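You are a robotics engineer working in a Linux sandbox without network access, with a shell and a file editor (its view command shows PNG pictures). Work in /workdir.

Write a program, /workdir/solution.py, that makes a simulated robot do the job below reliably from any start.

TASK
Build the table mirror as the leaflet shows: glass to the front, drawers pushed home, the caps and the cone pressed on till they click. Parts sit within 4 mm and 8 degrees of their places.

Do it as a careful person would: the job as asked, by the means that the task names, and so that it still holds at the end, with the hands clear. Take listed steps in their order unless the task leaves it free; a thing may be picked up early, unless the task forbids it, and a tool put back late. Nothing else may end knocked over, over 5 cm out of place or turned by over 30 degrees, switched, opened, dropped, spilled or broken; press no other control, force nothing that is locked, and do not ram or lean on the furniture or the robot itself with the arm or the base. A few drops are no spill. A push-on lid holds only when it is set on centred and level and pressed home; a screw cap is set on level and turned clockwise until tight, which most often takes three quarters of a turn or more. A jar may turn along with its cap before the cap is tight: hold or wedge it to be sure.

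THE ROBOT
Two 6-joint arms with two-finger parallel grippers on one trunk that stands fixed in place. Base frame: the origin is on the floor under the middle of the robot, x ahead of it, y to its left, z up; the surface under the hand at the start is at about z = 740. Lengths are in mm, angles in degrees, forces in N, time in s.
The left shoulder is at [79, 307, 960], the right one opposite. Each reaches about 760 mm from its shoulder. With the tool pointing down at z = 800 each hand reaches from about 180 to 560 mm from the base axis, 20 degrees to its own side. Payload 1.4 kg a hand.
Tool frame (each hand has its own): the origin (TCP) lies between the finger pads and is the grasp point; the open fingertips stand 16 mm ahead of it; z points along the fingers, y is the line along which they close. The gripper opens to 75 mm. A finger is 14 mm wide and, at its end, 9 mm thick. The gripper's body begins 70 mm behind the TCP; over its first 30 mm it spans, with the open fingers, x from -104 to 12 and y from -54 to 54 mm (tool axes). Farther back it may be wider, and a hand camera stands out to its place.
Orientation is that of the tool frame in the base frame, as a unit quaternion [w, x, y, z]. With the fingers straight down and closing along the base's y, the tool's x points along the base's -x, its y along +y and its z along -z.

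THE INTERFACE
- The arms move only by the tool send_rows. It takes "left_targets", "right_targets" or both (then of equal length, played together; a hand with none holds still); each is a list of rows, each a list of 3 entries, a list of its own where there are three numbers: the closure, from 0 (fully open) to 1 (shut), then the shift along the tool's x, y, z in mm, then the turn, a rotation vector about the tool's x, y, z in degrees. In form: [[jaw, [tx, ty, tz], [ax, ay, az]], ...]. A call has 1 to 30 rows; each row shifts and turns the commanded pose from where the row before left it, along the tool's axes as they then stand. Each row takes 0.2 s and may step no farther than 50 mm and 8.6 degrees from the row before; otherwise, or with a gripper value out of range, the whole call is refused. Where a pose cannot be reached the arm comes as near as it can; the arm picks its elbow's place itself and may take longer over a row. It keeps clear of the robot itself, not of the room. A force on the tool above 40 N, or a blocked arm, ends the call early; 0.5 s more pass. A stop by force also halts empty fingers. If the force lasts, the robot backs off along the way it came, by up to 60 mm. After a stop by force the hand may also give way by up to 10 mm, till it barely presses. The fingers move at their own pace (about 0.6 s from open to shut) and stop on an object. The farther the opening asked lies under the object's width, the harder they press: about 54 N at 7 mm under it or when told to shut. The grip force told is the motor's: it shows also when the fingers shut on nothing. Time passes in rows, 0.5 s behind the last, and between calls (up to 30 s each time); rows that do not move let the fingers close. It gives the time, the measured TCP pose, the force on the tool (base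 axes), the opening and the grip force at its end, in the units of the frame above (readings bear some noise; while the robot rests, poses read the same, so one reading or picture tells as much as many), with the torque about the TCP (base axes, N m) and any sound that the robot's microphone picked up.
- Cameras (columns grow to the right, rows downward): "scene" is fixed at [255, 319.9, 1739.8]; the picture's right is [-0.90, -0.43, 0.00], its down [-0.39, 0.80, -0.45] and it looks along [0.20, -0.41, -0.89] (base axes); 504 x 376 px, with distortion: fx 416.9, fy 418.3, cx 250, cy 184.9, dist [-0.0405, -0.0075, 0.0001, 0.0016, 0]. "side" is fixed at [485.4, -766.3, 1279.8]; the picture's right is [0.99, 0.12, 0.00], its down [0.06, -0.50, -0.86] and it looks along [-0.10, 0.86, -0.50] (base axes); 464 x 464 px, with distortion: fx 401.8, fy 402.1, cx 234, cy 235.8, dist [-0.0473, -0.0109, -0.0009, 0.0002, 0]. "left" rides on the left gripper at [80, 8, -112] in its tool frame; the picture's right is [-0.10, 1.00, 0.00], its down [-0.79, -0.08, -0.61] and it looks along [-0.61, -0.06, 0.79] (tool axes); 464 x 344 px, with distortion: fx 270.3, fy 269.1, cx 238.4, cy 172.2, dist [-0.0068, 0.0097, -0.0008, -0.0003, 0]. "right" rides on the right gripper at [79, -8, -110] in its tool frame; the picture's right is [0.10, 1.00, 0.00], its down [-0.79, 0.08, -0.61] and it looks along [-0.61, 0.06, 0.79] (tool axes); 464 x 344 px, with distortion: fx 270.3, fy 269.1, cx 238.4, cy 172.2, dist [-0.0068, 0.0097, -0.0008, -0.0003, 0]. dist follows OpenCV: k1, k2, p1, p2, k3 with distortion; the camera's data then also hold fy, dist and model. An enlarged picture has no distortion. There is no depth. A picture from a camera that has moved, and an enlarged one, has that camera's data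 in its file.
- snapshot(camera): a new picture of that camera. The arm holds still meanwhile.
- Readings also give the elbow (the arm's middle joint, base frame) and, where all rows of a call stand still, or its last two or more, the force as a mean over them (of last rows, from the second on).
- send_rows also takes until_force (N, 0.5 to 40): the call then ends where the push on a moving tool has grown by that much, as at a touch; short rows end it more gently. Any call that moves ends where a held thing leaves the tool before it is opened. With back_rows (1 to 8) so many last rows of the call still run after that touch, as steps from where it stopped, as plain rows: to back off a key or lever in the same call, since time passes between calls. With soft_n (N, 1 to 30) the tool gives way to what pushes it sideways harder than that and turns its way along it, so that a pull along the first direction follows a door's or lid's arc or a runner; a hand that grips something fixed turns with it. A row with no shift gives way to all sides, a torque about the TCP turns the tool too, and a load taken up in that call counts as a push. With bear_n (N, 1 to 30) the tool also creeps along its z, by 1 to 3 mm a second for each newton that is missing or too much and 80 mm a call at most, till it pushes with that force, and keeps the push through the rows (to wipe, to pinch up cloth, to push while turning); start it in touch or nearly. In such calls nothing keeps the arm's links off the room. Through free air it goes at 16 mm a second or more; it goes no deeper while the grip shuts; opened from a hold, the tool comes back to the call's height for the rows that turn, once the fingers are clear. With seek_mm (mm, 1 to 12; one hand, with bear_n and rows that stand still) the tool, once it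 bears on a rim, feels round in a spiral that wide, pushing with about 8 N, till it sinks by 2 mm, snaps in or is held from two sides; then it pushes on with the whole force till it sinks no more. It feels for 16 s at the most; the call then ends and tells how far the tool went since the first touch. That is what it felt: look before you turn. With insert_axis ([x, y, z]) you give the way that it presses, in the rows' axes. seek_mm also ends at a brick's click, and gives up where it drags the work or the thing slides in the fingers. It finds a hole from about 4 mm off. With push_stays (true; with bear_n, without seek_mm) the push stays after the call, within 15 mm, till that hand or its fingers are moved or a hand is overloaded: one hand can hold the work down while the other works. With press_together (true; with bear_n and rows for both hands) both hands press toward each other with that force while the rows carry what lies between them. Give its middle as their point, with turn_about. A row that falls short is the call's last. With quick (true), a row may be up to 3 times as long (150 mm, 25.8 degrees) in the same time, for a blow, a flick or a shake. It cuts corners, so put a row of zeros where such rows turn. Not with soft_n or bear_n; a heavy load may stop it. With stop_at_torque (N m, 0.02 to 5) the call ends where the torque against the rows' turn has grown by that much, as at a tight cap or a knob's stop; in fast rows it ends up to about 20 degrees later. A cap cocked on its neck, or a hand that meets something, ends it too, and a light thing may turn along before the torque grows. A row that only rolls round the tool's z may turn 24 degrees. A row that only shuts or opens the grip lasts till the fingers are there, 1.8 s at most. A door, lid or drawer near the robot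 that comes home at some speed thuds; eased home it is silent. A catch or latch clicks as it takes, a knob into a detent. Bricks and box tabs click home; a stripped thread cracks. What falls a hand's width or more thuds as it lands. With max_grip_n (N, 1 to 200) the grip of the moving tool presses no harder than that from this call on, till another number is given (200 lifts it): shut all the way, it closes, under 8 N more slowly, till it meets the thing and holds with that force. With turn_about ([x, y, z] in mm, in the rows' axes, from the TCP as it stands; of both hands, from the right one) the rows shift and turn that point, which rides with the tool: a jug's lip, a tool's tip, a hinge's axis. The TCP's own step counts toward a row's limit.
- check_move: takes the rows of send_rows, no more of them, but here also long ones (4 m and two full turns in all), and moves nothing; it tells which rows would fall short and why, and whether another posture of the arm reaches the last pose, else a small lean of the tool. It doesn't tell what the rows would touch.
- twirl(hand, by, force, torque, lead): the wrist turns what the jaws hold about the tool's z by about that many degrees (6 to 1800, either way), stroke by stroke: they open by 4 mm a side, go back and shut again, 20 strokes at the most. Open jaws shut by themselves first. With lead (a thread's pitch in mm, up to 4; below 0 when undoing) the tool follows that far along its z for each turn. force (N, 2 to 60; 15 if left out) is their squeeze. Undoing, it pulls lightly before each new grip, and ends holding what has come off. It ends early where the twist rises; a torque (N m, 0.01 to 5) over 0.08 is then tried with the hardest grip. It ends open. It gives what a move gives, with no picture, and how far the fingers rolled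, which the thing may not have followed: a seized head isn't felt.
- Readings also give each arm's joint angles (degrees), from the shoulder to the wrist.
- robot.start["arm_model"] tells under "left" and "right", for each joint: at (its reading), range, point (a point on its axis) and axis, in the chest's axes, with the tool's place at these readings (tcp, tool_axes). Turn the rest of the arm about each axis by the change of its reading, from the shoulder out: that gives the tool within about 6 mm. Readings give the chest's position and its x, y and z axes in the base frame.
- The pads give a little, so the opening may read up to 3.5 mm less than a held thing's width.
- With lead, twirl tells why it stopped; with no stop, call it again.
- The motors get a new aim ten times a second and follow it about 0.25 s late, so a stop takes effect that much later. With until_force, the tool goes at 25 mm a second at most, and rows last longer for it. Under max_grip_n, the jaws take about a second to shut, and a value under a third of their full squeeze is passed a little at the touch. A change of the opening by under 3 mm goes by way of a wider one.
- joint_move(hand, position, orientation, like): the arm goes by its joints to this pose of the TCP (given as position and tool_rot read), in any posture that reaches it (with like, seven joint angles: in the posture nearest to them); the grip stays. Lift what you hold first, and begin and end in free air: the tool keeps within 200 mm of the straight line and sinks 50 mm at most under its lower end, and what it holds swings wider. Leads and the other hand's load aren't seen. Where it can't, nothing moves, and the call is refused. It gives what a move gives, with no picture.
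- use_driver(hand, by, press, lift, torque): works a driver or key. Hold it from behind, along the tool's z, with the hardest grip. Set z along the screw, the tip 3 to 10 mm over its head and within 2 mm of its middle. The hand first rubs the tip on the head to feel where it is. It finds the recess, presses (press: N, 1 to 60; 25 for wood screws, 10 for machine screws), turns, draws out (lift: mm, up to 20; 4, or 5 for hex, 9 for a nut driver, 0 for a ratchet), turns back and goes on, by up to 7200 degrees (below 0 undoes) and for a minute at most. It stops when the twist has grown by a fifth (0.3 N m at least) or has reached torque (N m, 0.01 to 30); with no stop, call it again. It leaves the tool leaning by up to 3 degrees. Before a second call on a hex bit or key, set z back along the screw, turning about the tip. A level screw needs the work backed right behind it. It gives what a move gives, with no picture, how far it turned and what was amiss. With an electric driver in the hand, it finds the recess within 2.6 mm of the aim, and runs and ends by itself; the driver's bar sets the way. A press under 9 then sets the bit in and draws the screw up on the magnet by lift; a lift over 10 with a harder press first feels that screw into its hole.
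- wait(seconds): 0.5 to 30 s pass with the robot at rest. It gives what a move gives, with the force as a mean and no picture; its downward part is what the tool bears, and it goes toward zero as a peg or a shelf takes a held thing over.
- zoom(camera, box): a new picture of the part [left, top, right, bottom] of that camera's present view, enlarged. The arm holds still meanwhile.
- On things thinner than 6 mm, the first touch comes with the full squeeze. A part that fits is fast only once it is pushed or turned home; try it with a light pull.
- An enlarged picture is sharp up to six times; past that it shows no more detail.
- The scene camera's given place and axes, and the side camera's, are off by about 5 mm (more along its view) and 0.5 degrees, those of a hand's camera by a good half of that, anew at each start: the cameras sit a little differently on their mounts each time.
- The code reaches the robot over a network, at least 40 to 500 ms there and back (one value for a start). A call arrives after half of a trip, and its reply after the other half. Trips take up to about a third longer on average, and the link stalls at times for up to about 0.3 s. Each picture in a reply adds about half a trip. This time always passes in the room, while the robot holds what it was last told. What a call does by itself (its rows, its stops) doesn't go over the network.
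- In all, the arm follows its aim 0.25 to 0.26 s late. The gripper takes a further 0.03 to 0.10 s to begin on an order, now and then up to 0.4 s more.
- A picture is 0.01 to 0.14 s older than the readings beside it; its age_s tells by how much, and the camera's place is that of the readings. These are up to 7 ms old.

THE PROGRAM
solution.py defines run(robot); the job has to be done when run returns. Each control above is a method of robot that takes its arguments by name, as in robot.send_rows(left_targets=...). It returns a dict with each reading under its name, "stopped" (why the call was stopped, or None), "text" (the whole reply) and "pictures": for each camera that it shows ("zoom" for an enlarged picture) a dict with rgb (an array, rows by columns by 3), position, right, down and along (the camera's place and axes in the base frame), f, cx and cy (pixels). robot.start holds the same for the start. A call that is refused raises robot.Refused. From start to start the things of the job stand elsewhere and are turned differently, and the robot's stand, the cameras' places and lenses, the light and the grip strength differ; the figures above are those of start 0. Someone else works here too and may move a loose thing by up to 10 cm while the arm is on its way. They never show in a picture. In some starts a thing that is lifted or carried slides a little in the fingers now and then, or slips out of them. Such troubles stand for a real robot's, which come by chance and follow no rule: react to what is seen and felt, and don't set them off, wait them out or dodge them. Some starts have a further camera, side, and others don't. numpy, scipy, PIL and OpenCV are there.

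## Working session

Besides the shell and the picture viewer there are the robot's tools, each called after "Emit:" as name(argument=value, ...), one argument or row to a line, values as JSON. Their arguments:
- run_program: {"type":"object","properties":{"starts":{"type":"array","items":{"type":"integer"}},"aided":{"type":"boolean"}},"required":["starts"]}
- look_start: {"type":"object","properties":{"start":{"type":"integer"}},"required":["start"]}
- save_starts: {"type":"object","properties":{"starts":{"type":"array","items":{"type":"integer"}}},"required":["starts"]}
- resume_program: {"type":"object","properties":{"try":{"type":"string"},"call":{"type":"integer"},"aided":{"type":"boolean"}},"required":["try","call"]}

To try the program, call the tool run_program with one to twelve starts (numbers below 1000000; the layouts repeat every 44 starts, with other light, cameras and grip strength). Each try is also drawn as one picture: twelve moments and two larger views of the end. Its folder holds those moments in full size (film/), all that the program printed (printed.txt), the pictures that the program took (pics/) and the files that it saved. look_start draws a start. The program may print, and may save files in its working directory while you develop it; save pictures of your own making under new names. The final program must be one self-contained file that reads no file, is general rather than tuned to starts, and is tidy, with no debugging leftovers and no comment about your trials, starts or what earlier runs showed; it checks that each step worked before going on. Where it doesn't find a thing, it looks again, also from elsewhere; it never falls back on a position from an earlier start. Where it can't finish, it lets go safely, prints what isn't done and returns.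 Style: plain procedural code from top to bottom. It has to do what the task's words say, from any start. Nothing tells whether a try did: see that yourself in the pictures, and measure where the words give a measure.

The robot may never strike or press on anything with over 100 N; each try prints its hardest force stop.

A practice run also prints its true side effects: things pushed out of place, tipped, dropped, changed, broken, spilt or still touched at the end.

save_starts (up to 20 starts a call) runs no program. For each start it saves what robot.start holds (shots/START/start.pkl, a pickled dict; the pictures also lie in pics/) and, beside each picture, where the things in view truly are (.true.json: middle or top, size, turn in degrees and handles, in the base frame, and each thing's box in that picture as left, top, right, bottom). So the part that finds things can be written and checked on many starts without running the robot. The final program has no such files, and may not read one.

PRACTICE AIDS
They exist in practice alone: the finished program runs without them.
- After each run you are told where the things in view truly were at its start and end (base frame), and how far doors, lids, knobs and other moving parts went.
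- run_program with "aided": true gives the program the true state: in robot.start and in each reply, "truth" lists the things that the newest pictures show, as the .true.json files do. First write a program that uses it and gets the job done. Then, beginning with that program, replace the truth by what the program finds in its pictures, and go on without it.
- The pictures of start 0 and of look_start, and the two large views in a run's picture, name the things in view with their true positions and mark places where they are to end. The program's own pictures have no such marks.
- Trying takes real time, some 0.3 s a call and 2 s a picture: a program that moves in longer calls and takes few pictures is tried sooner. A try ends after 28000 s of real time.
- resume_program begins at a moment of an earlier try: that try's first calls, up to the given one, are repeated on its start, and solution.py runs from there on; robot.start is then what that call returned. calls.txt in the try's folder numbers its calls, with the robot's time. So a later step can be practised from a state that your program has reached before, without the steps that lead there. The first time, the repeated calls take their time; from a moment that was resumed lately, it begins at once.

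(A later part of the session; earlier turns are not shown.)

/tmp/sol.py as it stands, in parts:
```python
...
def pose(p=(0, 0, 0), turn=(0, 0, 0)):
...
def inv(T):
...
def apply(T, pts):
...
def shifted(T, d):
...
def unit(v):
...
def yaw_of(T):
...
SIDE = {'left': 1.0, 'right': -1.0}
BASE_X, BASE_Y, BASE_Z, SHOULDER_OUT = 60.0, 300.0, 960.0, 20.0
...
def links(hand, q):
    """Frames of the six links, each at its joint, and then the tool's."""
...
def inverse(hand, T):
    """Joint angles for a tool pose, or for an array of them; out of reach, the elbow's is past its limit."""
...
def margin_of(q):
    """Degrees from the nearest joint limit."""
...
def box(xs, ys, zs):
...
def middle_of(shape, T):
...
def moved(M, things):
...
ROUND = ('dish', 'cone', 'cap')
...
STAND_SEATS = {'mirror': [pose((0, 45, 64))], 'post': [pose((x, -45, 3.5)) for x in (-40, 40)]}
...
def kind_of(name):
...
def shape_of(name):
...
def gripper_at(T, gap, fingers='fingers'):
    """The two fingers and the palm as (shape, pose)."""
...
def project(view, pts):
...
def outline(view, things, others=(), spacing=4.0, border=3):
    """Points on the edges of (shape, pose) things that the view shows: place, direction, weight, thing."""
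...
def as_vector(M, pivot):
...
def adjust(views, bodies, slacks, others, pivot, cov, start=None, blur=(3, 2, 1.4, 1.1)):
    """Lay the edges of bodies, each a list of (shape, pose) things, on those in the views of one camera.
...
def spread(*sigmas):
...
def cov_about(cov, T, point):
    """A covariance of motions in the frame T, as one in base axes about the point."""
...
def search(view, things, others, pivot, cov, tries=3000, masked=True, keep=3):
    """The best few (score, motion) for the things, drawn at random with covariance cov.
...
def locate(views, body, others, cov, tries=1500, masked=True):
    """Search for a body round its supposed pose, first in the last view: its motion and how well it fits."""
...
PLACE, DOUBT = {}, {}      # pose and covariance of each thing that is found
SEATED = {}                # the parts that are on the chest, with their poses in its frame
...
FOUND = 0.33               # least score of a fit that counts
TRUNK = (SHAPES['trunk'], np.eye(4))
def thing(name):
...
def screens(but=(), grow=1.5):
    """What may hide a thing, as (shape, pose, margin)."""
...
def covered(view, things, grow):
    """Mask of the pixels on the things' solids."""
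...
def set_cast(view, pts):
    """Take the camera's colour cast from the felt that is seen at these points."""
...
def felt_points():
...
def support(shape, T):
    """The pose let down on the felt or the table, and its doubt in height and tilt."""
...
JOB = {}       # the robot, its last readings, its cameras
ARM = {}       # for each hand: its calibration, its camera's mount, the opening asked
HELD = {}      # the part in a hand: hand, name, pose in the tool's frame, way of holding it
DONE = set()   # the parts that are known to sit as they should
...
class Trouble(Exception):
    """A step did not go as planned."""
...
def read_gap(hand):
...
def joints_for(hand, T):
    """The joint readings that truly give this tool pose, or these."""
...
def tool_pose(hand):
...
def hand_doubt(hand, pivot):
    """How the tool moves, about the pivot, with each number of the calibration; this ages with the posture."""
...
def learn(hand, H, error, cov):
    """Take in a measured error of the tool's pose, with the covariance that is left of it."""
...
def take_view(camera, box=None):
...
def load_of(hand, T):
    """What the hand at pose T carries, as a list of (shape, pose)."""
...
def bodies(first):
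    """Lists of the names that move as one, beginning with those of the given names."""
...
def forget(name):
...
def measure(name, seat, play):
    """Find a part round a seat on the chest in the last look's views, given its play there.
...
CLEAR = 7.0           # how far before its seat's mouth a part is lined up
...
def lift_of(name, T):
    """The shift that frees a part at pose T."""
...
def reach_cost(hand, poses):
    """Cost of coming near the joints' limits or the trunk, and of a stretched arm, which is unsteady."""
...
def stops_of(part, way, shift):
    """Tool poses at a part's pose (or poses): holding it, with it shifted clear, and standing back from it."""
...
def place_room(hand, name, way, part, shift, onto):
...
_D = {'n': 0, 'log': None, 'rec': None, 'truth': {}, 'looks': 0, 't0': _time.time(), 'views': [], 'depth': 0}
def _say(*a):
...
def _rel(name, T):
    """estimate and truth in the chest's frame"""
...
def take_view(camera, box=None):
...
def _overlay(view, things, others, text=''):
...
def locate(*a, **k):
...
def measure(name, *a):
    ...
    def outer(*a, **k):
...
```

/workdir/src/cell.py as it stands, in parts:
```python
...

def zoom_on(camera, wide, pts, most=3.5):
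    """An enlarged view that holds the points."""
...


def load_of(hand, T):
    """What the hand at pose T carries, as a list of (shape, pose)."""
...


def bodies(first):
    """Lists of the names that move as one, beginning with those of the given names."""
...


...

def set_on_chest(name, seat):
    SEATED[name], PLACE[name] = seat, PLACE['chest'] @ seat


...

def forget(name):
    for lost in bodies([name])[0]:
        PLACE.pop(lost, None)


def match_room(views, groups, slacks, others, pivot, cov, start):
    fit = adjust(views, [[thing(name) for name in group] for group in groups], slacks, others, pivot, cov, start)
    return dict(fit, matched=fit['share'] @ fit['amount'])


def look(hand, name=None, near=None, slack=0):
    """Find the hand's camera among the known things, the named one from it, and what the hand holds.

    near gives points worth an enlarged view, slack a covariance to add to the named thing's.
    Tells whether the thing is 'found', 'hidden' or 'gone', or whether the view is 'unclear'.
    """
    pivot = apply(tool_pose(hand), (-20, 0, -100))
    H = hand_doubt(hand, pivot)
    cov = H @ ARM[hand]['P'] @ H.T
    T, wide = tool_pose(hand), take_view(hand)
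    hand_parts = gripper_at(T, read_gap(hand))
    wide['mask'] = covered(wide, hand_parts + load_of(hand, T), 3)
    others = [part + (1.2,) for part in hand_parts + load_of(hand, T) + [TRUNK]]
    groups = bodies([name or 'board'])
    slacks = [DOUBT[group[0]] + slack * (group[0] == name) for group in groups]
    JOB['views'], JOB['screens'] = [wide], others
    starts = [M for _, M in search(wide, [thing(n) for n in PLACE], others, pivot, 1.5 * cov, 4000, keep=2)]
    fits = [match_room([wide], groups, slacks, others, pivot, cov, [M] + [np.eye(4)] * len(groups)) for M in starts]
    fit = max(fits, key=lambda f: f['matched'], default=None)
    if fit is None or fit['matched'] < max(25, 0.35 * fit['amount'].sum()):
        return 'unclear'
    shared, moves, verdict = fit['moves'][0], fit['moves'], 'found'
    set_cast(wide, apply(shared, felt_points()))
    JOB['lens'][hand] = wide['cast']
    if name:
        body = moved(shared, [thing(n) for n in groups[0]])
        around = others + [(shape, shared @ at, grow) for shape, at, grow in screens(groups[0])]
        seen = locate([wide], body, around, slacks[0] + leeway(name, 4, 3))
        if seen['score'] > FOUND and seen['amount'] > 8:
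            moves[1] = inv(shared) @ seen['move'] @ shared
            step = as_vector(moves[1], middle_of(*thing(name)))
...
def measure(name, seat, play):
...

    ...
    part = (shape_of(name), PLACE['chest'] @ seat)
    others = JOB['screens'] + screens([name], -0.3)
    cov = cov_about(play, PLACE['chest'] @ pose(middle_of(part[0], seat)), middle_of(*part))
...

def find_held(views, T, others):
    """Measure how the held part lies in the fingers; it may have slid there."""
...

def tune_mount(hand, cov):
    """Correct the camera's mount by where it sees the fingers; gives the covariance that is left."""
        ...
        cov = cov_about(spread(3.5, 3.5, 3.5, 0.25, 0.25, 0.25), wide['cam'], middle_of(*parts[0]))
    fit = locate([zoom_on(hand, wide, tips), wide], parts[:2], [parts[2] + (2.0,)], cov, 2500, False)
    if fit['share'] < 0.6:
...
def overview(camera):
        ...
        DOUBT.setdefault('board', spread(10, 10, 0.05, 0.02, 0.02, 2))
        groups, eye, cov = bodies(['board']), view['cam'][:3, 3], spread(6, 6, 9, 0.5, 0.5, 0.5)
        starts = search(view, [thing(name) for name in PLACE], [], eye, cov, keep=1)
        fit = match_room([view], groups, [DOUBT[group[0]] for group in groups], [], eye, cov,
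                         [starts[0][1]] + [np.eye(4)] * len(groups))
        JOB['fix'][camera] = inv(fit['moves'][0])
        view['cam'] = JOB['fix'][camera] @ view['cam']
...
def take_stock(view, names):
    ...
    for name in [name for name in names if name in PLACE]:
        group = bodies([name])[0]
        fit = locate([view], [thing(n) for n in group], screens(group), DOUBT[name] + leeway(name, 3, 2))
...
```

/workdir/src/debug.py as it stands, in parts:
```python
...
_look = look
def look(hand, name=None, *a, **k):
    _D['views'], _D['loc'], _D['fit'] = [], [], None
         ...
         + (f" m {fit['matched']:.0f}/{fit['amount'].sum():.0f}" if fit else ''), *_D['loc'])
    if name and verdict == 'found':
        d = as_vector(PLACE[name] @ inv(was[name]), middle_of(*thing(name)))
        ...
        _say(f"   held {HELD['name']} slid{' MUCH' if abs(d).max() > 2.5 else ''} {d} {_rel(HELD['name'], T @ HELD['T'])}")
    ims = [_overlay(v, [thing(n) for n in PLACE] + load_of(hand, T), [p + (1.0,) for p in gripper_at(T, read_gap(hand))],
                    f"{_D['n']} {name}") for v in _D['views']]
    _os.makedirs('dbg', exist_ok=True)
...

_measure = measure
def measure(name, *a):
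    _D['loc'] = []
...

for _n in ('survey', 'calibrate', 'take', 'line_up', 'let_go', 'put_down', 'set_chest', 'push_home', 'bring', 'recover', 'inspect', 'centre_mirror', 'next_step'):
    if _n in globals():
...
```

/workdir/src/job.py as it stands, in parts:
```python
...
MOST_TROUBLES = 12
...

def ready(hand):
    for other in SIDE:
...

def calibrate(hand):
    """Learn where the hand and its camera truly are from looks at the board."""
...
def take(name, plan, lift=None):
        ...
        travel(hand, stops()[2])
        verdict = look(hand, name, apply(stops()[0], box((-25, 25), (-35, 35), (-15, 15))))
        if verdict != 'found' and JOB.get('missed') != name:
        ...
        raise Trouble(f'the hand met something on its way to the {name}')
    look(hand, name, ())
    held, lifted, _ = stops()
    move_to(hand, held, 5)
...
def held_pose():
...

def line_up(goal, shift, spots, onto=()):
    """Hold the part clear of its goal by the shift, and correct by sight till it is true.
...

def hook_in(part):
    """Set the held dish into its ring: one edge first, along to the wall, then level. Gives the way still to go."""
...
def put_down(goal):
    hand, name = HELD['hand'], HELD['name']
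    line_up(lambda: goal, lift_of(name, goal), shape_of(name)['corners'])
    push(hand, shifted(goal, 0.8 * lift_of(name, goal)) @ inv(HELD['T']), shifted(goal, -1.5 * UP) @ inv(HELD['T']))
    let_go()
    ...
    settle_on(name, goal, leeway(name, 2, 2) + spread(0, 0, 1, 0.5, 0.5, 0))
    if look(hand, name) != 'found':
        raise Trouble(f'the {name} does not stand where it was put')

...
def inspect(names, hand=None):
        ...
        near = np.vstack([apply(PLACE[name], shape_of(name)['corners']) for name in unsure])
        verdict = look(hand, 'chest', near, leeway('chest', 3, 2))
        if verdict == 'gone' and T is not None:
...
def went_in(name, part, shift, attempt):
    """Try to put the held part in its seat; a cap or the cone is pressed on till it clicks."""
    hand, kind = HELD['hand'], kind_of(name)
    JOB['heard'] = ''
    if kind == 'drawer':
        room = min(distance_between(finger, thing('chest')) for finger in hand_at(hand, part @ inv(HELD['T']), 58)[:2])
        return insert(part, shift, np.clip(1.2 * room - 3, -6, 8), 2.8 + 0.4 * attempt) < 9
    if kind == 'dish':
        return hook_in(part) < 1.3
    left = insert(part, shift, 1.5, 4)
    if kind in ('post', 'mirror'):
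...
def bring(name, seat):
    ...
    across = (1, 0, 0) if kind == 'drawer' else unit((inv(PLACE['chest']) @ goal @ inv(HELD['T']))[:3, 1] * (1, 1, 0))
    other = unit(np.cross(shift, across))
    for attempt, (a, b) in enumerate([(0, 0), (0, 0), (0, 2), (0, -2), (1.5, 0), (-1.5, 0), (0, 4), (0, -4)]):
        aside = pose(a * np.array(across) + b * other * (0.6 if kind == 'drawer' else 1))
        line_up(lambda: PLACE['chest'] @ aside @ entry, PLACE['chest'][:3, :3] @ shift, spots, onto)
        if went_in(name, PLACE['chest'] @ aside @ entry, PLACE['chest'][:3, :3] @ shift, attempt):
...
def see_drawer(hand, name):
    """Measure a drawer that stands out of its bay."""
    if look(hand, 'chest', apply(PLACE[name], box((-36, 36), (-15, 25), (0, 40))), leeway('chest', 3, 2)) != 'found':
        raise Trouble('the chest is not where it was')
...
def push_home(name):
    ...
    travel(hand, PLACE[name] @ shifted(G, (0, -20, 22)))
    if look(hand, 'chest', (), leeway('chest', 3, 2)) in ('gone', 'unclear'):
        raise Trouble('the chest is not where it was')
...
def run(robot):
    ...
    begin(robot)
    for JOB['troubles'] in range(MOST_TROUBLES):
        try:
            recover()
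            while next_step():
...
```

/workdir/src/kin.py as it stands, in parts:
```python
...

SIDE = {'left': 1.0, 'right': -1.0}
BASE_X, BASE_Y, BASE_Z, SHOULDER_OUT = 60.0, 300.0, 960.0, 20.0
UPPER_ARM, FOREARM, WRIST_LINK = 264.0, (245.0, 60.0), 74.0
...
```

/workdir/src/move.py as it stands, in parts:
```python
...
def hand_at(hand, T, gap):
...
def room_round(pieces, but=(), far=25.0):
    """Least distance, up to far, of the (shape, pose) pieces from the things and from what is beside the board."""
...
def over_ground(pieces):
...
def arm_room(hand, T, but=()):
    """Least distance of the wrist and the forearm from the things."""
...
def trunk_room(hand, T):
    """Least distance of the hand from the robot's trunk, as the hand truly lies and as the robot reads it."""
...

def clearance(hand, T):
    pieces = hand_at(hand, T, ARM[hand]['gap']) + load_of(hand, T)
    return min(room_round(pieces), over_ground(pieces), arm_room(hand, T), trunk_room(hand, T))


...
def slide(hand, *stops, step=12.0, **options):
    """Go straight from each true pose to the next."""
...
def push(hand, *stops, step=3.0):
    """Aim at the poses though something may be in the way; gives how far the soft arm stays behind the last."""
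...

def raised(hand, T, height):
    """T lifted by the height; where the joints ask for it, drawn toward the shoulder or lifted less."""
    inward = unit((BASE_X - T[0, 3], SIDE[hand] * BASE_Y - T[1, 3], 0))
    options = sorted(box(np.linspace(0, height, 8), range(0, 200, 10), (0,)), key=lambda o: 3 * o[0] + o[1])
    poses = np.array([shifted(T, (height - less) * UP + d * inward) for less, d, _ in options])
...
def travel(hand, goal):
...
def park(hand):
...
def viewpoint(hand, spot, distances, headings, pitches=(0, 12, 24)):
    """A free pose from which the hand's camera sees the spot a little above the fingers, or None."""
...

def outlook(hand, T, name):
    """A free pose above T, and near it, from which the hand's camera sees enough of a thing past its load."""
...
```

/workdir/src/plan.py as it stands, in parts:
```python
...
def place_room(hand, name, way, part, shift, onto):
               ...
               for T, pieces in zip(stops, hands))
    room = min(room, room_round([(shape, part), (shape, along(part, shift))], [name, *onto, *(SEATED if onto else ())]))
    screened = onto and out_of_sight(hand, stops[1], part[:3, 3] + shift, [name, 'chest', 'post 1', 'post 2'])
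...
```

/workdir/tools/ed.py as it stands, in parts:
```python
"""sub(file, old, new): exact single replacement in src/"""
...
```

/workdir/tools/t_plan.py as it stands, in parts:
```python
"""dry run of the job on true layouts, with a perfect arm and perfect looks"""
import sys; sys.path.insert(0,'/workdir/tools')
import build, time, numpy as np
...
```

```bash
cd /workdir && cp -r src v/src_022 && cat > /tmp/e.py <<'E'
import sys; sys.path.insert(0,'/workdir/tools')
from ed import *
between('cell','def bodies(first):','def set_on_chest','''def hands_in_view():
    """The grippers, their load and the trunk, as (shape, pose, margin)."""
    parts = [part for hand in SIDE for part in gripper_at(tool_pose(hand), read_gap(hand)) + load_of(hand, tool_pose(hand))]
    return [part + (1.2,) for part in parts + [TRUNK]]


def body_of(name):
    """The names that move as one with a thing."""
    return [name, *SEATED] if name == 'chest' else [name]


def unsteady():
    """The parts on the chest whose places there are not sure."""
    return [name for name in SEATED if name not in DONE or name == 'mirror']


def firm_body(name):
    return [thing(other) for other in body_of(name) if other not in unsteady()]


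def leeway(name, across, turn):
    """A covariance for a thing that may have been pushed about on what it stands on."""
    upright = kind_of(name) in ROUND and PLACE[name][2, 2] > 0.9
    tilt = turn * (0.04 if name == 'chest' else 0.15)
    return spread(across, across, 0.15 * across, tilt, tilt, 0.01 if upright else turn)


def settle_on(name, T, cov):
    PLACE[name] = T
    DOUBT[name] = cov + leeway(name, 0.6, 0.4)
    if name == 'chest':
        level, doubt = support(shape_of(name), pose(T[:3, 3], (0, 0, yaw_of(T))))
        PLACE[name] = level if doubt[0] < 1 else T
        PLACE.update({rider: PLACE[name] @ seat for rider, seat in SEATED.items()})


''')
between('cell','def forget(name):','def measure(','''def forget(name):
    for lost in body_of(name):
        PLACE.pop(lost, None)


def match_room(views, name, slack, others, pivot, cov, start, move=np.eye(4)):
    """Lay all known things on the views, from first guesses of their shared motion and of the named one's own."""
    names = [other for other in PLACE if other != name and other not in SEATED]
    riders = [rider for rider in unsteady() if rider in PLACE]
    groups = [firm_body(other) for other in [name] + names] + [[thing(rider)] for rider in riders]
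    slacks = [slack] + [DOUBT[other] for other in names] + [spread(3, 3, 1.5, 1.5, 1.5, 1.5)] * len(riders)
    moves = [start, move] + [np.eye(4)] * len(names) + [move if name == 'chest' else np.eye(4)] * len(riders)
    fit = adjust(views, groups, slacks, others, pivot, cov, moves)
    return dict(fit, matched=fit['share'] @ fit['amount'])


def look(hand, name='board', near=(), slack=0):
    """Find the hand's camera among the known things, the named one from it, and what the hand holds.

    near gives points worth an enlarged view (None: the thing's own), slack a covariance to add to the thing's.
    Tells whether the thing is 'found', 'hidden' or 'gone', or whether the view is 'unclear'.
    """
    pivot = apply(tool_pose(hand), (-20, 0, -100))
    H = hand_doubt(hand, pivot)
    cov, slack = H @ ARM[hand]['P'] @ H.T, DOUBT[name] + slack
    T, views, others = tool_pose(hand), [take_view(hand)], hands_in_view()
    views[0]['mask'] = covered(views[0], [other[:2] for other in others[:-1]], 3)
    starts = search(views[0], [thing(n) for n in PLACE], others, pivot, 1.5 * cov, 4000, keep=2)
    fit = max((match_room(views, name, slack, others, pivot, cov, M) for _, M in starts), key=lambda f: f['matched'], default=None)
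    verdict = 'found' if fit and fit['matched'] > max(40, 0.35 * fit['amount'].sum()) else 'unclear'
    shared, move = fit['moves'][:2] if verdict == 'found' else (np.eye(4), np.eye(4))
    if verdict == 'found':
        set_cast(views[0], apply(shared, felt_points()))
        JOB['lens'][hand] = views[0]['cast']
    if verdict == 'found' and name != 'board':
        body = moved(shared, [thing(n) for n in body_of(name)])
        around = others + [(shape, shared @ at, grow) for shape, at, grow in screens(body_of(name))]
        seen = locate(views, body, around, slack + leeway(name, 4, 3))
        if seen['score'] > FOUND and seen['amount'] > 8:
            move = inv(shared) @ seen['move'] @ shared
            step = as_vector(move, middle_of(*thing(name)))
            slack = slack + np.outer(step, step)
        else:
            verdict = 'hidden' if outline(views[0], body, around)[2].sum() < 1.2 * shape_of(name)['radius'] / 4 else 'gone'
    near = apply(move @ PLACE[name], shape_of(name)['corners']) if near is None else near
    if len(near) and verdict in ('found', 'hidden'):
        views.append(zoom_on(hand, apply(shared, near)))
    if verdict != 'unclear':
        fit = match_room(views, name, slack, others, pivot, cov, shared, move)
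        shared = fit['moves'][0]
        learn(hand, H, as_vector(inv(shared), pivot), fit['covs'][0])
    if verdict == 'found' and name != 'board':
        settle_on(name, fit['moves'][1] @ PLACE[name], fit['covs'][1])
    JOB['views'] = [dict(view, cam=inv(shared) @ view['cam']) for view in views]
    if HELD.get('hand') == hand:
        find_held(inv(shared) @ T)
    return verdict


''')
sub('cell',"others = JOB['screens'] + screens([name], -0.3)","others = hands_in_view() + screens([name], -0.3)")
between('cell','def find_held(','def tune_mount','''def shift_held(T, fit):
    if fit['score'] > FOUND:
        HELD['T'] = inv(T) @ fit['move'] @ T @ HELD['T']
        HELD['way'] = dict(HELD['way'], G=inv(HELD['T']))


def find_held(T):
    """Measure in the last look's views how the held part lies in the fingers of the tool at T; it may have slid there."""
    part = load_of(HELD['hand'], T)
    others = [finger + (1.0,) for finger in gripper_at(T, read_gap(HELD['hand']))] + screens()
    middle = middle_of(*part[0])
    usual, slid = (cov_about(c, T, middle) for c in (spread(1, 0.7, 1, 0.6, 1.5, 0.6), spread(5, 0.7, 5, 0.6, 9, 0.6)))
    fit, wider = (locate(JOB['views'], part, others, cov, tries, False) for cov, tries in ((usual, 600), (slid, 3000)))
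    shift_held(T, wider if wider['share'] > fit['share'] + 0.08 and wider['score'] > fit['score'] else fit)


def look_across(hand, near):
    """The holding hand's camera cannot tell well how far off things are: measure its load from this other hand.

    Tells whether the chest is seen in its place.
    """
    view, T = zoom_on(hand, near), tool_pose(HELD['hand'])
    load = load_of(HELD['hand'], T)
    others = hands_in_view() + screens([name for name in body_of('chest') if name not in unsteady()])
    chest = locate([view], firm_body('chest'), others, spread(2.5, 2.5, 1.5, 0.3, 0.3, 0.8), 1500, False)
    if chest['score'] > FOUND:
        view['cam'] = inv(chest['move']) @ view['cam']
        ray = np.r_[3 * unit(near.mean(axis=0) - apply(T, ARM[HELD['hand']]['mount'][:3, 3])), 0, 0, 0]
        others = [finger + (2.0,) for finger in gripper_at(T, read_gap(HELD['hand']))] + screens()
        shift_held(T, locate([view], load, others, spread(0.8, 0.8, 0.8, 1, 1, 1) + np.outer(ray, ray), 1000, False))
    return chest['score'] > FOUND


''')
between('cell','def zoom_on(','def load_of','''def sight_of(hand, T):
    """The view, without a picture, that the hand's camera has with the tool at T."""
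    return dict(ARM[hand]['lens'], cam=T @ ARM[hand]['mount'])


def zoom_on(hand, pts):
    """An enlarged view that holds the points."""
    wide = sight_of(hand, tool_pose(hand))
    uv = np.clip(project(wide, pts)[0], 0, wide['size'])
    size = wide['size'] * np.clip((np.ptp(uv, axis=0) / wide['size']).max() * 1.2, 1 / 3.5, 1)
    corner = np.clip((uv.min(axis=0) + uv.max(axis=0) - size) / 2, 0, wide['size'] - size)
    return take_view(hand, np.r_[corner, corner + size])


''')
sub('cell',"zoom_on(hand, wide, tips)","zoom_on(hand, tips)")
sub('cell','''        groups, eye, cov = bodies(['board']), view['cam'][:3, 3], spread(6, 6, 9, 0.5, 0.5, 0.5)
''','''        eye, cov = view['cam'][:3, 3], spread(6, 6, 9, 0.5, 0.5, 0.5)
''')
sub('cell','''        fit = match_room([view], groups, [DOUBT[group[0]] for group in groups], [], eye, cov,
                         [starts[0][1]] + [np.eye(4)] * len(groups))
''','''        fit = match_room([view], 'board', DOUBT['board'], [], eye, cov, starts[0][1])
''')
sub('cell',"group = bodies([name])[0]","group = body_of(name)")

sub('move','''def clearance(hand, T):
    pieces = hand_at(hand, T, ARM[hand]['gap']) + load_of(hand, T)
    return min(room_round(pieces), over_ground(pieces), arm_room(hand, T), trunk_room(hand, T))
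''','''def arms_apart(hand, T):
    """Least distance of the arm with its tool at T from the other arm."""
    chains = []
    for side, tool in ((hand, T), (OTHER[hand], tool_pose(OTHER[hand]))):
        elbow, wrist, last = (frame[:3, 3] for frame in links(side, inverse(side, tool))[2:5])
        chains.append(np.vstack([elbow, (elbow + wrist) / 2, wrist, last, apply(tool, [(-44, 0, -85), (40, 0, -115), (0, 0, -20)])]))
    return np.linalg.norm(chains[0][:, None] - chains[1], axis=2).min() - 130


def clearance(hand, T):
    pieces = hand_at(hand, T, ARM[hand]['gap']) + load_of(hand, T)
    return min(room_round(pieces), over_ground(pieces), arm_room(hand, T), trunk_room(hand, T), arms_apart(hand, T))
''')
s=open('/workdir/src/move.py').read()
s=s[:s.index('def outlook(')]+'''def stand_off(hand, T):
    """A free pose above T, and near it."""
    ahead = unit(T[:3, :3] @ (-1, 0, 1) * (1, 1, 0))
    for up, on in sorted(box((45, 80, 120), (0, -40, 40), (0,))[:, :2], key=np.linalg.norm):
        at = raised(hand, shifted(T, on * ahead), up)
        if margin_of(joints_for(hand, at)) > 2 and clearance(hand, at) > 12:
            return at
    return T


def watch(T):
    """Bring the free hand to where it best sees, from another side, the load of the tool at T; tells whether it got there."""
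    holder, hand = HELD['hand'], OTHER[HELD['hand']]
    load = load_of(holder, T)
    middle, others = middle_of(*load[0]), [part + (1.2,) for part in gripper_at(T, read_gap(holder))] + screens()

    def worth(at):
        rays = (unit(middle - apply(tool, ARM[side]['mount'][:3, 3])) for side, tool in ((holder, T), (hand, at)))
        return outline(sight_of(hand, at), load, others)[2].sum() * np.linalg.norm(np.cross(*rays))

    ARM[hand]['gap'], spot = 75, (middle + middle_of(*thing('chest'))) / 2
    poses = [viewpoint(hand, spot, (420, 480, 360), [-SIDE[hand] * heading], (32, 22, 42)) for heading in (50, 35, 65, 20, 80)]
    poses = [at for at in poses if at is not None]
    if poses:
        travel(hand, max(poses, key=worth))
    return bool(poses)
'''
open('/workdir/src/move.py','w').write(s)
sub('kin',"SIDE = {'left': 1.0, 'right': -1.0}\n","SIDE, OTHER = {'left': 1.0, 'right': -1.0}, {'left': 'right', 'right': 'left'}\n")

between('job','def ready(hand):','def calibrate','')
s=open('/workdir/src/job.py').read().replace('ready(hand)','park(OTHER[hand])'); open('/workdir/src/job.py','w').write(s)
between('job','def line_up(','def hook_in','''def approach(goal, shift, onto=()):
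    """Bring the held part over its goal, along -shift, and see that the place is still there.

    goal gives the part's pose from what is known at the time. Tells whether the other hand is watching.
    """
    hand, name = HELD['hand'], HELD['name']

    def tool():
        return shifted(goal(), shift + 6 * unit(shift)) @ inv(HELD['T'])

    park(OTHER[hand])
    travel(hand, stand_off(hand, tool()))
    watched = bool(onto) and watch(tool())
    verdicts = [look(side, 'chest', (), leeway('chest', 4, 3) if side != hand or not watched else 0) if onto else look(side)
                for side in [OTHER[hand]] * watched + [hand]]
    if onto and ('found' not in verdicts or verdicts[0] == 'gone'):
        raise Trouble(f'the place for the {name} is not where it was')
    if (np.isinf(reach_cost(hand, stops_of(goal(), HELD['way'], shift)))
            or place_room(hand, name, HELD['way'], goal(), shift, list(onto)) < 0):
        raise Trouble(f'the {name} cannot be put there as it lies in the fingers')
    travel(hand, tool())
    return watched


def line_up(goal, shift, spots, base='board', watched=False):
    """Hold the part clear of its goal by the shift, and correct by sight till its spots are true to the base."""
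    hand, out = HELD['hand'], unit(shift)
    for tries in range(4):
        near = np.vstack([apply(goal(), spots), apply(held_pose(), spots)])
        verdict = look(hand, base, near)
        if not (watched and look_across(OTHER[hand], near)) and verdict == 'gone':
            raise Trouble(f"the place for the {HELD['name']} is not where it was")
        T = shifted(goal(), shift) @ inv(HELD['T'])
        ARM[hand]['way out'] = shifted(T, 3 * out)
        off = np.linalg.norm(np.cross(apply(held_pose(), spots) - apply(goal(), spots), out), axis=1).max()
        if tries == 3 or (off < 1.3 and tries) or (off < 3 and base == 'board'):
            return
        slide(hand, shifted(T, 3 * out), shifted(T, -2 * out), step=3)


def insert(part, shift, beyond, limit, radius):
    """Ease the held part to this pose, and so far beyond, circling at the mouth so that it does not catch there.

    A part that bears on a rim from above skids away from the shoulder, so the circle draws toward that.
    Ends where the arm stays behind by more than the limit; gives the way that the part has still to go.
    """
    hand, T, out = HELD['hand'], part @ inv(HELD['T']), unit(shift)
    depth = np.linalg.norm(shift) - CLEAR
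    u, inward = unit(np.cross(out, (1, 2, 3))), out[2] * toward_shoulder(hand, T)
    stops = [shifted(T, out * (depth + 2 - 6.5 * s) + inward * max(0.4, 3 * s - 1.2)
                     + radius * min(1, 6 * s, 6 - 6 * s) * (u * np.cos(19 * s) + np.cross(out, u) * np.sin(19 * s)))
             for s in np.linspace(0, 1, 22)]
    for left in np.linspace(max(depth - 7, -beyond), -beyond, 1 + int(np.ceil(max(depth - 9, 0) / 16))):
        lag = -push(hand, *stops, shifted(T, left * out)) @ out
        stops = []
        if lag > limit:
            break
    return left + lag


''')
sub('move','''def raised(hand, T, height):
    """T lifted by the height; where the joints ask for it, drawn toward the shoulder or lifted less."""
    inward = unit((BASE_X - T[0, 3], SIDE[hand] * BASE_Y - T[1, 3], 0))
''','''def toward_shoulder(hand, T):
    return unit((BASE_X - T[0, 3], SIDE[hand] * BASE_Y - T[1, 3], 0))


def raised(hand, T, height):
    """T lifted by the height; where the joints ask for it, drawn toward the shoulder or lifted less."""
    inward = toward_shoulder(hand, T)
''')
sub('job','''    line_up(lambda: goal, lift_of(name, goal), shape_of(name)['corners'])
''','''    approach(lambda: goal, lift_of(name, goal))
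    line_up(lambda: goal, lift_of(name, goal), shape_of(name)['corners'])
''')
sub('job',"if look(hand, name) != 'found':","if look(hand, name, None) != 'found':")
sub('job',"look(hand, name, ())\n","look(hand, name)\n")
sub('job',"hand, kind = HELD['hand'], kind_of(name)\n    JOB['heard'] = ''","hand, kind, radius = HELD['hand'], kind_of(name), min(1.6 + 0.5 * attempt, 3)\n    JOB['heard'] = ''")
sub('job',"2.8 + 0.4 * attempt) < 9","2.8 + 0.4 * attempt, 1.6) < 9")
sub('job',"insert(part, shift, 1.5, 4)","insert(part, shift, 1.5, 4, radius)")
sub('job','''    other = unit(np.cross(shift, across))
''','''    other = unit(np.cross(shift, across))
    watched = approach(lambda: PLACE['chest'] @ entry, PLACE['chest'][:3, :3] @ shift, onto)
''')
sub('job',"PLACE['chest'][:3, :3] @ shift, spots, onto)","PLACE['chest'][:3, :3] @ shift, spots, 'chest', watched)")
sub('job','''    for JOB['troubles'] in range(MOST_TROUBLES):
        try:
''','''    for troubles in range(MOST_TROUBLES):
        JOB['troubles'] = troubles
        try:
''')
sub('plan',"[name, *onto, *(SEATED if onto else ())]))","[name, *(onto + list(SEATED) if onto else ['stand'] * (kind_of(name) in STAND_SEATS))]))")
sub('debug','''def look(hand, name=None, *a, **k):''','''def look(hand, name='board', *a, **k):''')
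sub('debug',"if name and verdict == 'found':","if name != 'board' and verdict == 'found':")
sub('debug','''[thing(n) for n in PLACE] + load_of(hand, T), [p + (1.0,) for p in gripper_at(T, read_gap(hand))],
                    f"{_D['n']} {name}") for v in _D['views']]''','''[thing(n) for n in PLACE] + load_of(hand, T), [p + (1.0,) for h in SIDE for p in gripper_at(tool_pose(h), read_gap(h))],
                    f"{_D['n']} {name}") for v in JOB['views']]''')
sub('debug','''_measure = measure''','''_look_across = look_across
def look_across(hand, near):
    _D['views'], _D['loc'] = [], []
    before = held_pose()
    r = _look_across(hand, near)
    d = as_vector(held_pose() @ inv(before), near.mean(axis=0)).reshape(2, 3) @ PLACE['chest'][:3, :3]
    _say(f"ACROSS {hand[0]} {r}", *_D['loc'], f"held {HELD['name']} by {d.ravel()} {_rel(HELD['name'], held_pose())}")
    h = HELD['hand']
    cv2.imwrite(f"dbg/{_D['n']:04d}.jpg", _overlay(_D['views'][0], [thing(n) for n in PLACE] + load_of(h, tool_pose(h)),
                [p + (1.0,) for h in SIDE for p in gripper_at(tool_pose(h), read_gap(h))], f"{_D['n']} across"), [1, 90])
    return r


_measure = measure''')
sub('debug',"'take', 'line_up',","'take', 'approach', 'line_up',")
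E
python3 /tmp/e.py && grep -n "JOB\['screens'\]\|bodies(\|outlook\|ready(" src/*.py tools/*.py | grep -v "^src/dev" | head -20; cat tools/t_plan.py
```

```text
"""dry run of the job on true layouts, with a perfect arm and perfect looks"""
import sys; sys.path.insert(0,'/workdir/tools')
import build, time, numpy as np
from dv import full_truth
m=build.load()
Q={}; GAP={}; OUT=[]; N=[0]
def begin(s):
    for st in (m.JOB,m.ARM,m.HELD,m.SEATED,m.PLACE,m.DOUBT,m.DONE): st.clear()
    m.PLACE.update(full_truth(s)); m.note_elbow_room(); m.JOB['heard']=''
    for n in m.PLACE: m.DOUBT[n]=m.spread(1,1,1,1,1,1)
    for h,y in (('left',8),('right',-8)):
        M=m.pose((80,y,-112),(0,-37.6,0))@m.pose(turn=(0,0,90))
        m.ARM[h]={'x':np.zeros(24),'mount':M,'gap':75,'tuned':True,'lens':{'K':np.array([[270,0,238],[0,270,172],[0,0,1.]]),'size':np.array([464,344])}}
        Q[h]=m.forward(h,m.PARKED); GAP[h]=75
m.begin=begin
m.read_pose=lambda h:Q[h]
m.read_gap=lambda h:GAP[h]
W=[0]
def command(control,**kw):
    N[0]+=1
    for h in m.SIDE:
        for jaw,t,r in kw.get(h+'_targets',[]):
            assert np.linalg.norm(t)<=50 and np.linalg.norm(r)<=8.6,(t,r)
            Q[h]=Q[h]@m.pose(t,r); GAP[h]=W[0] if jaw==1 else 75*(1-jaw)
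            if m.margin_of(m.inverse(h,Q[h]))<-1: OUT.append('LIM')
    m.JOB['heard']+=' snap'
    return {'stopped':None,'text':''}
m.command=command
def look(*a,**k): N[0]+=2; return 'found'
m.look=look
m.measure=lambda name,seat,play:(seat,0.8,True)
m.survey=lambda:[m.park(h) for h in m.SIDE]
_take=m.take
def take(name,plan,*a):
    W[0]=plan['way']['width']
    OUT.append(f"{name[:4]}:{plan['hand'][0].upper()}p{plan['way']['pitch']}"+(f"l{m.tilt_of(plan['turn']):.0f}" if name=='mirror' else '')+f"c{plan['cost']:.0f}")
    _take(name,plan,*a)
m.take=take
_pd=m.put_down
def put_down(goal):
    OUT.append('>'+(f'@({goal[0,3]:.0f},{goal[1,3]:.0f},{m.yaw_of(goal):.0f})' if m.HELD['name']=='chest' else ''))
    _pd(goal)
m.put_down=put_down
_pp=m.plan_push
def plan_push(name):
    h,G=_pp(name); OUT.append(f'/{h[0]}{G[:3,2].round(1).tolist()[:2]}'.replace(' ','').replace('0.','.')); return h,G
m.plan_push=plan_push
m.print=lambda *a:OUT.append('['+' '.join(map(str,a))+']')
if __name__=='__main__':
  for s in map(int,sys.argv[1:]):
    OUT.clear(); t=time.time(); N[0]=0
    m.run(s)
    print(s,' '.join(OUT),f'{time.time()-t:.0f}s n{N[0]}',flush=True)
```

```bash
cd /workdir && cat > /tmp/e.py <<'E'
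import sys; sys.path.insert(0,'/workdir/tools')
from ed import *
sub('cell','''def look(hand, name='board', near=(), slack=0):
    """Find the hand's camera among the known things, the named one from it, and what the hand holds.

    near gives points worth an enlarged view (None: the thing's own), slack a covariance to add to the thing's.
    Tells whether the thing is 'found', 'hidden' or 'gone', or whether the view is 'unclear'.
    """''','''def look(hand, name='board', near=(), anew=False):
    """Find the hand's camera among the known things, the named one from it, and what the hand holds.

    near gives points worth an enlarged view; anew says that the thing may have been pushed about.
    Tells whether the thing is 'found', 'hidden' or 'gone', or whether the view is 'unclear'.
    """''')
sub('cell',"H.T, DOUBT[name] + slack","H.T, DOUBT[name] + anew * leeway(name, 1.5, 1)")
sub('cell','''    if verdict == 'found' and name != 'board':
        body =''','''    if verdict == 'found' and anew:
        body =''')
sub('cell',"slack + leeway(name, 4, 3))","slack + leeway(name, 5, 3.5))")
sub('cell','''    near = apply(move @ PLACE[name], shape_of(name)['corners']) if near is None else near
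''','')
sub('cell','''measure its load from this other hand.

    Tells whether the chest is seen in its place.
    """''','''measure its load from this other hand."""''')
sub('cell','''    return chest['score'] > FOUND
''','')
sub('move',"the load of the tool at T; tells whether it got there.","the load of the tool at T.")
sub('move','''    if poses:
        travel(hand, max(poses, key=worth))
    return bool(poses)
''','''    if not poses:
        raise Trouble(f'the {hand} hand finds no place to watch from')
    travel(hand, max(poses, key=worth))
''')
between('job','def approach(','def insert','''def see_place(onto, near=()):
    """Look at the held part and its place; the chest is watched by the free hand too, whose view is the wider."""
    hand = HELD['hand']
    if onto and look(OTHER[hand], 'chest', anew=True) != 'found':
        raise Trouble(f"the place for the {HELD['name']} is not where it was")
    look(hand, 'chest' if onto else 'board', near)
    if onto and len(near):
        look_across(OTHER[hand], near)


def approach(goal, shift, onto=()):
    """Bring the held part before its goal, along -shift; goal gives the part's pose from what is known at the time."""
    hand, name = HELD['hand'], HELD['name']

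    def tool():
        return shifted(goal(), shift + 6 * unit(shift)) @ inv(HELD['T'])

    park(OTHER[hand])
    travel(hand, stand_off(hand, tool()))
    if onto:
        watch(tool())
    see_place(onto)
    if (np.isinf(reach_cost(hand, stops_of(goal(), HELD['way'], shift)))
            or place_room(hand, name, HELD['way'], goal(), shift, list(onto)) < 0):
        raise Trouble(f'the {name} cannot be put there as it lies in the fingers')
    travel(hand, tool())


def line_up(goal, shift, spots, onto=()):
    """Hold the part clear of its goal by the shift, and correct by sight till these spots of it are true."""
    hand, out = HELD['hand'], unit(shift)
    for tries in range(4):
        see_place(onto, np.vstack([apply(goal(), spots), apply(held_pose(), spots)]))
        T = shifted(goal(), shift) @ inv(HELD['T'])
        ARM[hand]['way out'] = shifted(T, 3 * out)
        off = np.linalg.norm(np.cross(apply(held_pose(), spots) - apply(goal(), spots), out), axis=1).max()
        if tries == 3 or (off < 1.3 and tries) or (off < 3 and not onto):
            return
        slide(hand, shifted(T, 3 * out), shifted(T, -2 * out), step=3)


''')
sub('job',"    watched = approach(","    approach(")
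sub('job',"spots, 'chest', watched)","spots, onto)")
sub('job',"if look(hand, name, None) != 'found':","if look(hand, name, apply(goal, shape_of(name)['corners']), True) != 'found':")
sub('job',"box((-25, 25), (-35, 35), (-15, 15))))","box((-25, 25), (-35, 35), (-15, 15))), True)")
sub('job',"near, leeway('chest', 3, 2))","near, True)")
sub('job',"(0, 40))), leeway('chest', 3, 2))","(0, 40))), True)")
sub('job',"look(hand, 'chest', (), leeway('chest', 3, 2))","look(hand, 'chest', anew=True)")
sub('debug',"""    r = _look_across(hand, near)
""","""    _look_across(hand, near)
""")
sub('debug',"ACROSS {hand[0]} {r}","ACROSS {hand[0]}")
sub('debug',""" across"), [1, 90])
    return r
""",""" across"), [1, 90])
""")
E
python3 /tmp/e.py && grep -n "look(" src/job.py && sed -i "s/^m.look=look/m.look=look; m.look_across=lambda *a:None/" tools/t_plan.py && cat tools/allplan.sh && OMP_NUM_THREADS=1 sh tools/allplan.sh
```

```text
40:        good += look(hand) == 'found'
59:                if look(hand) == 'found':
80:        verdict = look(hand, name, apply(stops()[0], box((-25, 25), (-35, 35), (-15, 15))), True)
90:    look(hand, name)
111:    if onto and look(OTHER[hand], 'chest', anew=True) != 'found':
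113:    look(hand, 'chest' if onto else 'board', near)
202:    if look(hand, name, apply(goal, shape_of(name)['corners']), True) != 'found':
299:        verdict = look(hand, 'chest', near, True)
416:    if look(hand, 'chest', apply(PLACE[name], box((-36, 36), (-15, 25), (0, 40))), True) != 'found':
432:    if look(hand, 'chest', anew=True) in ('gone', 'unclear'):
export OMP_NUM_THREADS=1; cd /workdir; (python3 tools/t_plan.py 0 1 2 3 4 5 6 7 8 9 > /tmp/p1.txt 2>&1 &  python3 tools/t_plan.py 10 11 12 13 14 15 16 17 18 19 > /tmp/p2.txt 2>&1; wait); cat /tmp/p1.txt /tmp/p2.txt | sed 's/\( LIM\)\+/ LIM/g; s/\[The mirror is built.\]/OK/; s/ cannot be brought to its place/ NO/g'
0 dish:Lp12c2 > ches:Rp12c5 >@(448,-86,-129) purp:Lp30c1 /l[.3,.4] gree:Lp30c0 /r[-.6,.2] pink:Lp30c2 /r[-.6,.2] cone:Rp12c1 dish:Lp22c0 post:Rp24c0 post:Rp24c0 mirr:Rp15l5c2 cap :Rp37c1 cap :Rp22c0 OK 69s n432
1 dish:Lp22c2 > ches:Lp12c8 >@(461,79,-95) pink:Lp24c0 /r[-.5,.4] gree:Lp18c5 /r[-.5,.4] purp:Lp15c1 > purp:Lp18c2 /r[-.3,.4] cone:Lp12c1 dish:Lp12c0 post:Lp24c0 post:Rp24c0 mirr:Rp45l0c0 cap :Lp22c0 cap :Lp22c0 OK 49s n453
2 ches:Rp12c6 >@(480,9,-93) pink:Lp30c0 /r[-.3,.2] gree:Lp30c1 /r[-.5,.4] purp:Lp30c0 /r[-.0,.3] cone:Rp12c1 dish:Lp44c3 post:Rp48c1 post:Rp24c0 mirr:Rp45l5c1 cap :Rp22c0 cap :Lp30c1 OK 34s n405
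3 dish:Lp12c2 > ches:Lp24c13 >@(463,2,-92) pink:Lp24c0 /r[-.3,.4] gree:Lp15c2 > gree:Lp24c2 /r[-.6,.2] purp:Lp15c1 > purp:Lp24c2 /r[-.0,.3] cone:Rp12c1 dish:Lp12c0 post:Lp36c1 post:Rp24c0 mirr:Rp45l0c0 cap :Rp22c0 cap :Lp22c0 OK 54s n467
4 purp:Lp24c2 /l[.3,.4] pink:Lp30c0 /l[-.3,.4] gree:Lp24c1 /l[-.3,.4] cone:Rp12c1 dish:Lp30c1 post:Lp36c1 post:Rp24c0 mirr:Rp30l0c0 cap :Rp12c0 cap :Lp22c1 OK 67s n383
5 dish:Lp12c2 > ches:Lp12c11 >@(469,45,-91) pink:Lp30c0 /r[-.3,.4] gree:Lp15c2 > gree:Lp30c1 /r[-.6,.2] purp:Lp15c0 > purp:Rp30c0 /l[.3,.4] cone:Rp12c1 dish:Lp12c0 post:Lp24c0 post:Rp24c0 mirr:Rp45l0c0 cap :Rp30c1 cap :Lp22c0 OK 28s n473
6 dish:Lp12c2 > ches:Lp12c3 >@(484,42,-94) pink:Lp24c1 /r[-.5,.4] purp:Lp30c2 /r[-.0,.3] gree:Lp30c1 /r[-.5,.4] cone:Rp12c1 dish:Lp12c0 post:Lp36c1 post:Rp24c0 mirr:Rp45l0c1 cap :Rp30c1 cap :Lp30c1 OK 20s n428
7 ches:Lp24c7 >@(477,48,-90) pink:Lp30c0 /r[-.3,.4] purp:Lp18c4 /r[-.3,.4] gree:Lp18c4 /r[-.6,.2] cone:Rp12c1 dish:Lp12c0 post:Lp36c1 post:Rp24c0 mirr:Rp56l0c1 cap :Rp30c1 cap :Lp22c0 OK 18s n405
8 ches:Rp12c5 >@(485,-62,-89) purp:Rp24c1 /l[.5,.4] gree:Lp24c2 /r[-.3,.2] pink:Lp15c0 > pink:Lp30c0 /r[-.3,.2] cone:Rp12c1 dish:Lp37c1 post:Rp36c1 post:Rp24c0 mirr:Rp-30l5c1 cap :Rp22c1 cap :Rp30c1 OK 21s n430
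9 ches:Lp12c11 >@(485,-1,-91) pink:Lp15c2 > pink:Lp30c0 /r[-.3,.4] gree:Lp18c4 /r[-.6,.2] purp:Lp18c3 /r[-.0,.3] cone:Rp12c1 dish:Lp12c0 post:Lp48c1 post:Rp24c0 mirr:Rp45l0c1 cap :Rp22c1 cap :Lp30c1 OK 31s n427
10 dish:Lp12c4 > ches:Lp36c12 >@(473,54,-90) purp:Lp30c0 /r[-.0,.3] gree:Lp15c1 > gree:Lp24c1 /r[-.6,.2] pink:Lp30c3 /r[-.6,.2] cone:Rp12c1 dish:Lp12c0 post:Lp48c1 post:Rp24c0 mirr:Rp45l5c2 cap :Rp30c1 cap :Lp22c0 OK 64s n449
11 ches:Lp12c9 >@(502,16,28) ches:Lp12c8 >@(471,-19,-92) pink:Lp30c0 /r[-.3,.2] gree:Lp30c1 /r[-.3,.4] purp:Lp30c0 /r[-.0,.3] cone:Rp12c1 dish:Rp37c2 post:Rp36c1 post:Rp24c0 mirr:Rp45l12c5 cap :Rp44c1 cap :Rp37c1 OK 50s n425
12 ches:Rp12c10 >@(463,-96,-90) pink:Lp24c0 /r[-.3,.2] gree:Lp24c2 /r[-.3,.2] purp:Rp24c1 /l[.5,.4] cone:Rp12c1 dish:Lp30c1 post:Rp24c0 post:Rp24c0 mirr:Rp30l15c8 cap :Rp44c1 cap :Rp22c0 OK 44s n416
13 dish:Lp12c1 > ches:Rp12c19 >@(410,65,-142) purp:Lp15c1 > purp:Lp30c0 /l[-.0,.3] pink:Lp30c3 > pink:Lp24c1 /r[-.6,.2] gree:Lp15c0 > gree:Lp30c0 /l[-.3,.4] cone:Rp12c1 dish:Lp12c0 post:Lp24c0 post:Rp24c0 mirr:Rp30l0c0 cap :Rp12c0 cap :Lp22c0 OK 93s n495
14 ches:Rp24c13 >@(452,-75,-119) pink:Lp15c3 > pink:Lp30c2 /r[-.3,.2] purp:Lp18c4 /r[-.3,.2] gree:Lp30c0 /r[-.6,.2] cone:Rp12c1 dish:Lp37c1 post:Rp24c0 post:Rp24c0 mirr:Rp30l9c2 cap :Rp44c1 cap :Rp30c1 OK 54s n431
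15 ches:Lp24c5 >@(496,86,-89) pink:Lp30c0 /r[-.3,.4] purp:Lp24c2 /r[-.3,.4] gree:Lp24c1 /r[-.5,.4] cone:Lp22c1 dish:Lp12c0 post:Lp24c1 post:Rp36c1 mirr:Rp56l0c1 cap :Lp30c1 cap :Lp22c1 OK 19s n404
16 ches:Rp12c21 >@(373,63,-90) pink:Lp12c7 /r[-.3,.0] purp:Lp15c9 > purp:Rp12c7 /l[.3,.0] gree:Lp-12c7 > gree:Rp12c7 /l[.3,.0] cone:Rp-5c8 dish:Rp22c2 post:Lp24c0 post:Rp24c0 mirr:Rp30l0c0 cap :Rp-12c1 cap :Lp-12c1 [Trouble: the left hand has no free way] OK 57s n463
17 dish:Rp12c7 > ches:Lp24c5 >@(452,-60,-130) pink:Lp30c0 /r[-.6,.2] purp:Lp30c2 /r[-.3,.2] gree:Lp30c0 /r[-.6,.2] cone:Rp12c1 dish:Rp30c5 post:Rp24c0 post:Rp24c0 mirr:Rp30l5c1 cap :Rp37c1 cap :Rp30c1 OK 60s n433
18 ches:Rp12c5 >@(443,-100,-129) purp:Lp24c1 /l[.3,.4] gree:Lp30c0 /r[-.6,.2] pink:Lp30c4 /r[-.6,.2] cone:Rp12c1 dish:Rp37c2 post:Rp24c0 post:Rp24c0 mirr:Rp15l5c1 cap :Rp44c1 cap :Rp22c0 OK 42s n409
19 ches:Rp12c17 >@(469,28,-90) pink:Lp30c2 > pink:Rp30c0 /l[.0,.3] purp:Lp15c1 > purp:Lp30c0 /r[-.3,.4] gree:Lp15c0 > gree:Lp30c0 /r[-.6,.2] cone:Rp12c1 dish:Lp12c0 post:Lp36c1 post:Rp24c0 mirr:Rp45l0c0 cap :Rp22c0 cap :Lp22c0 OK 39s n472
```

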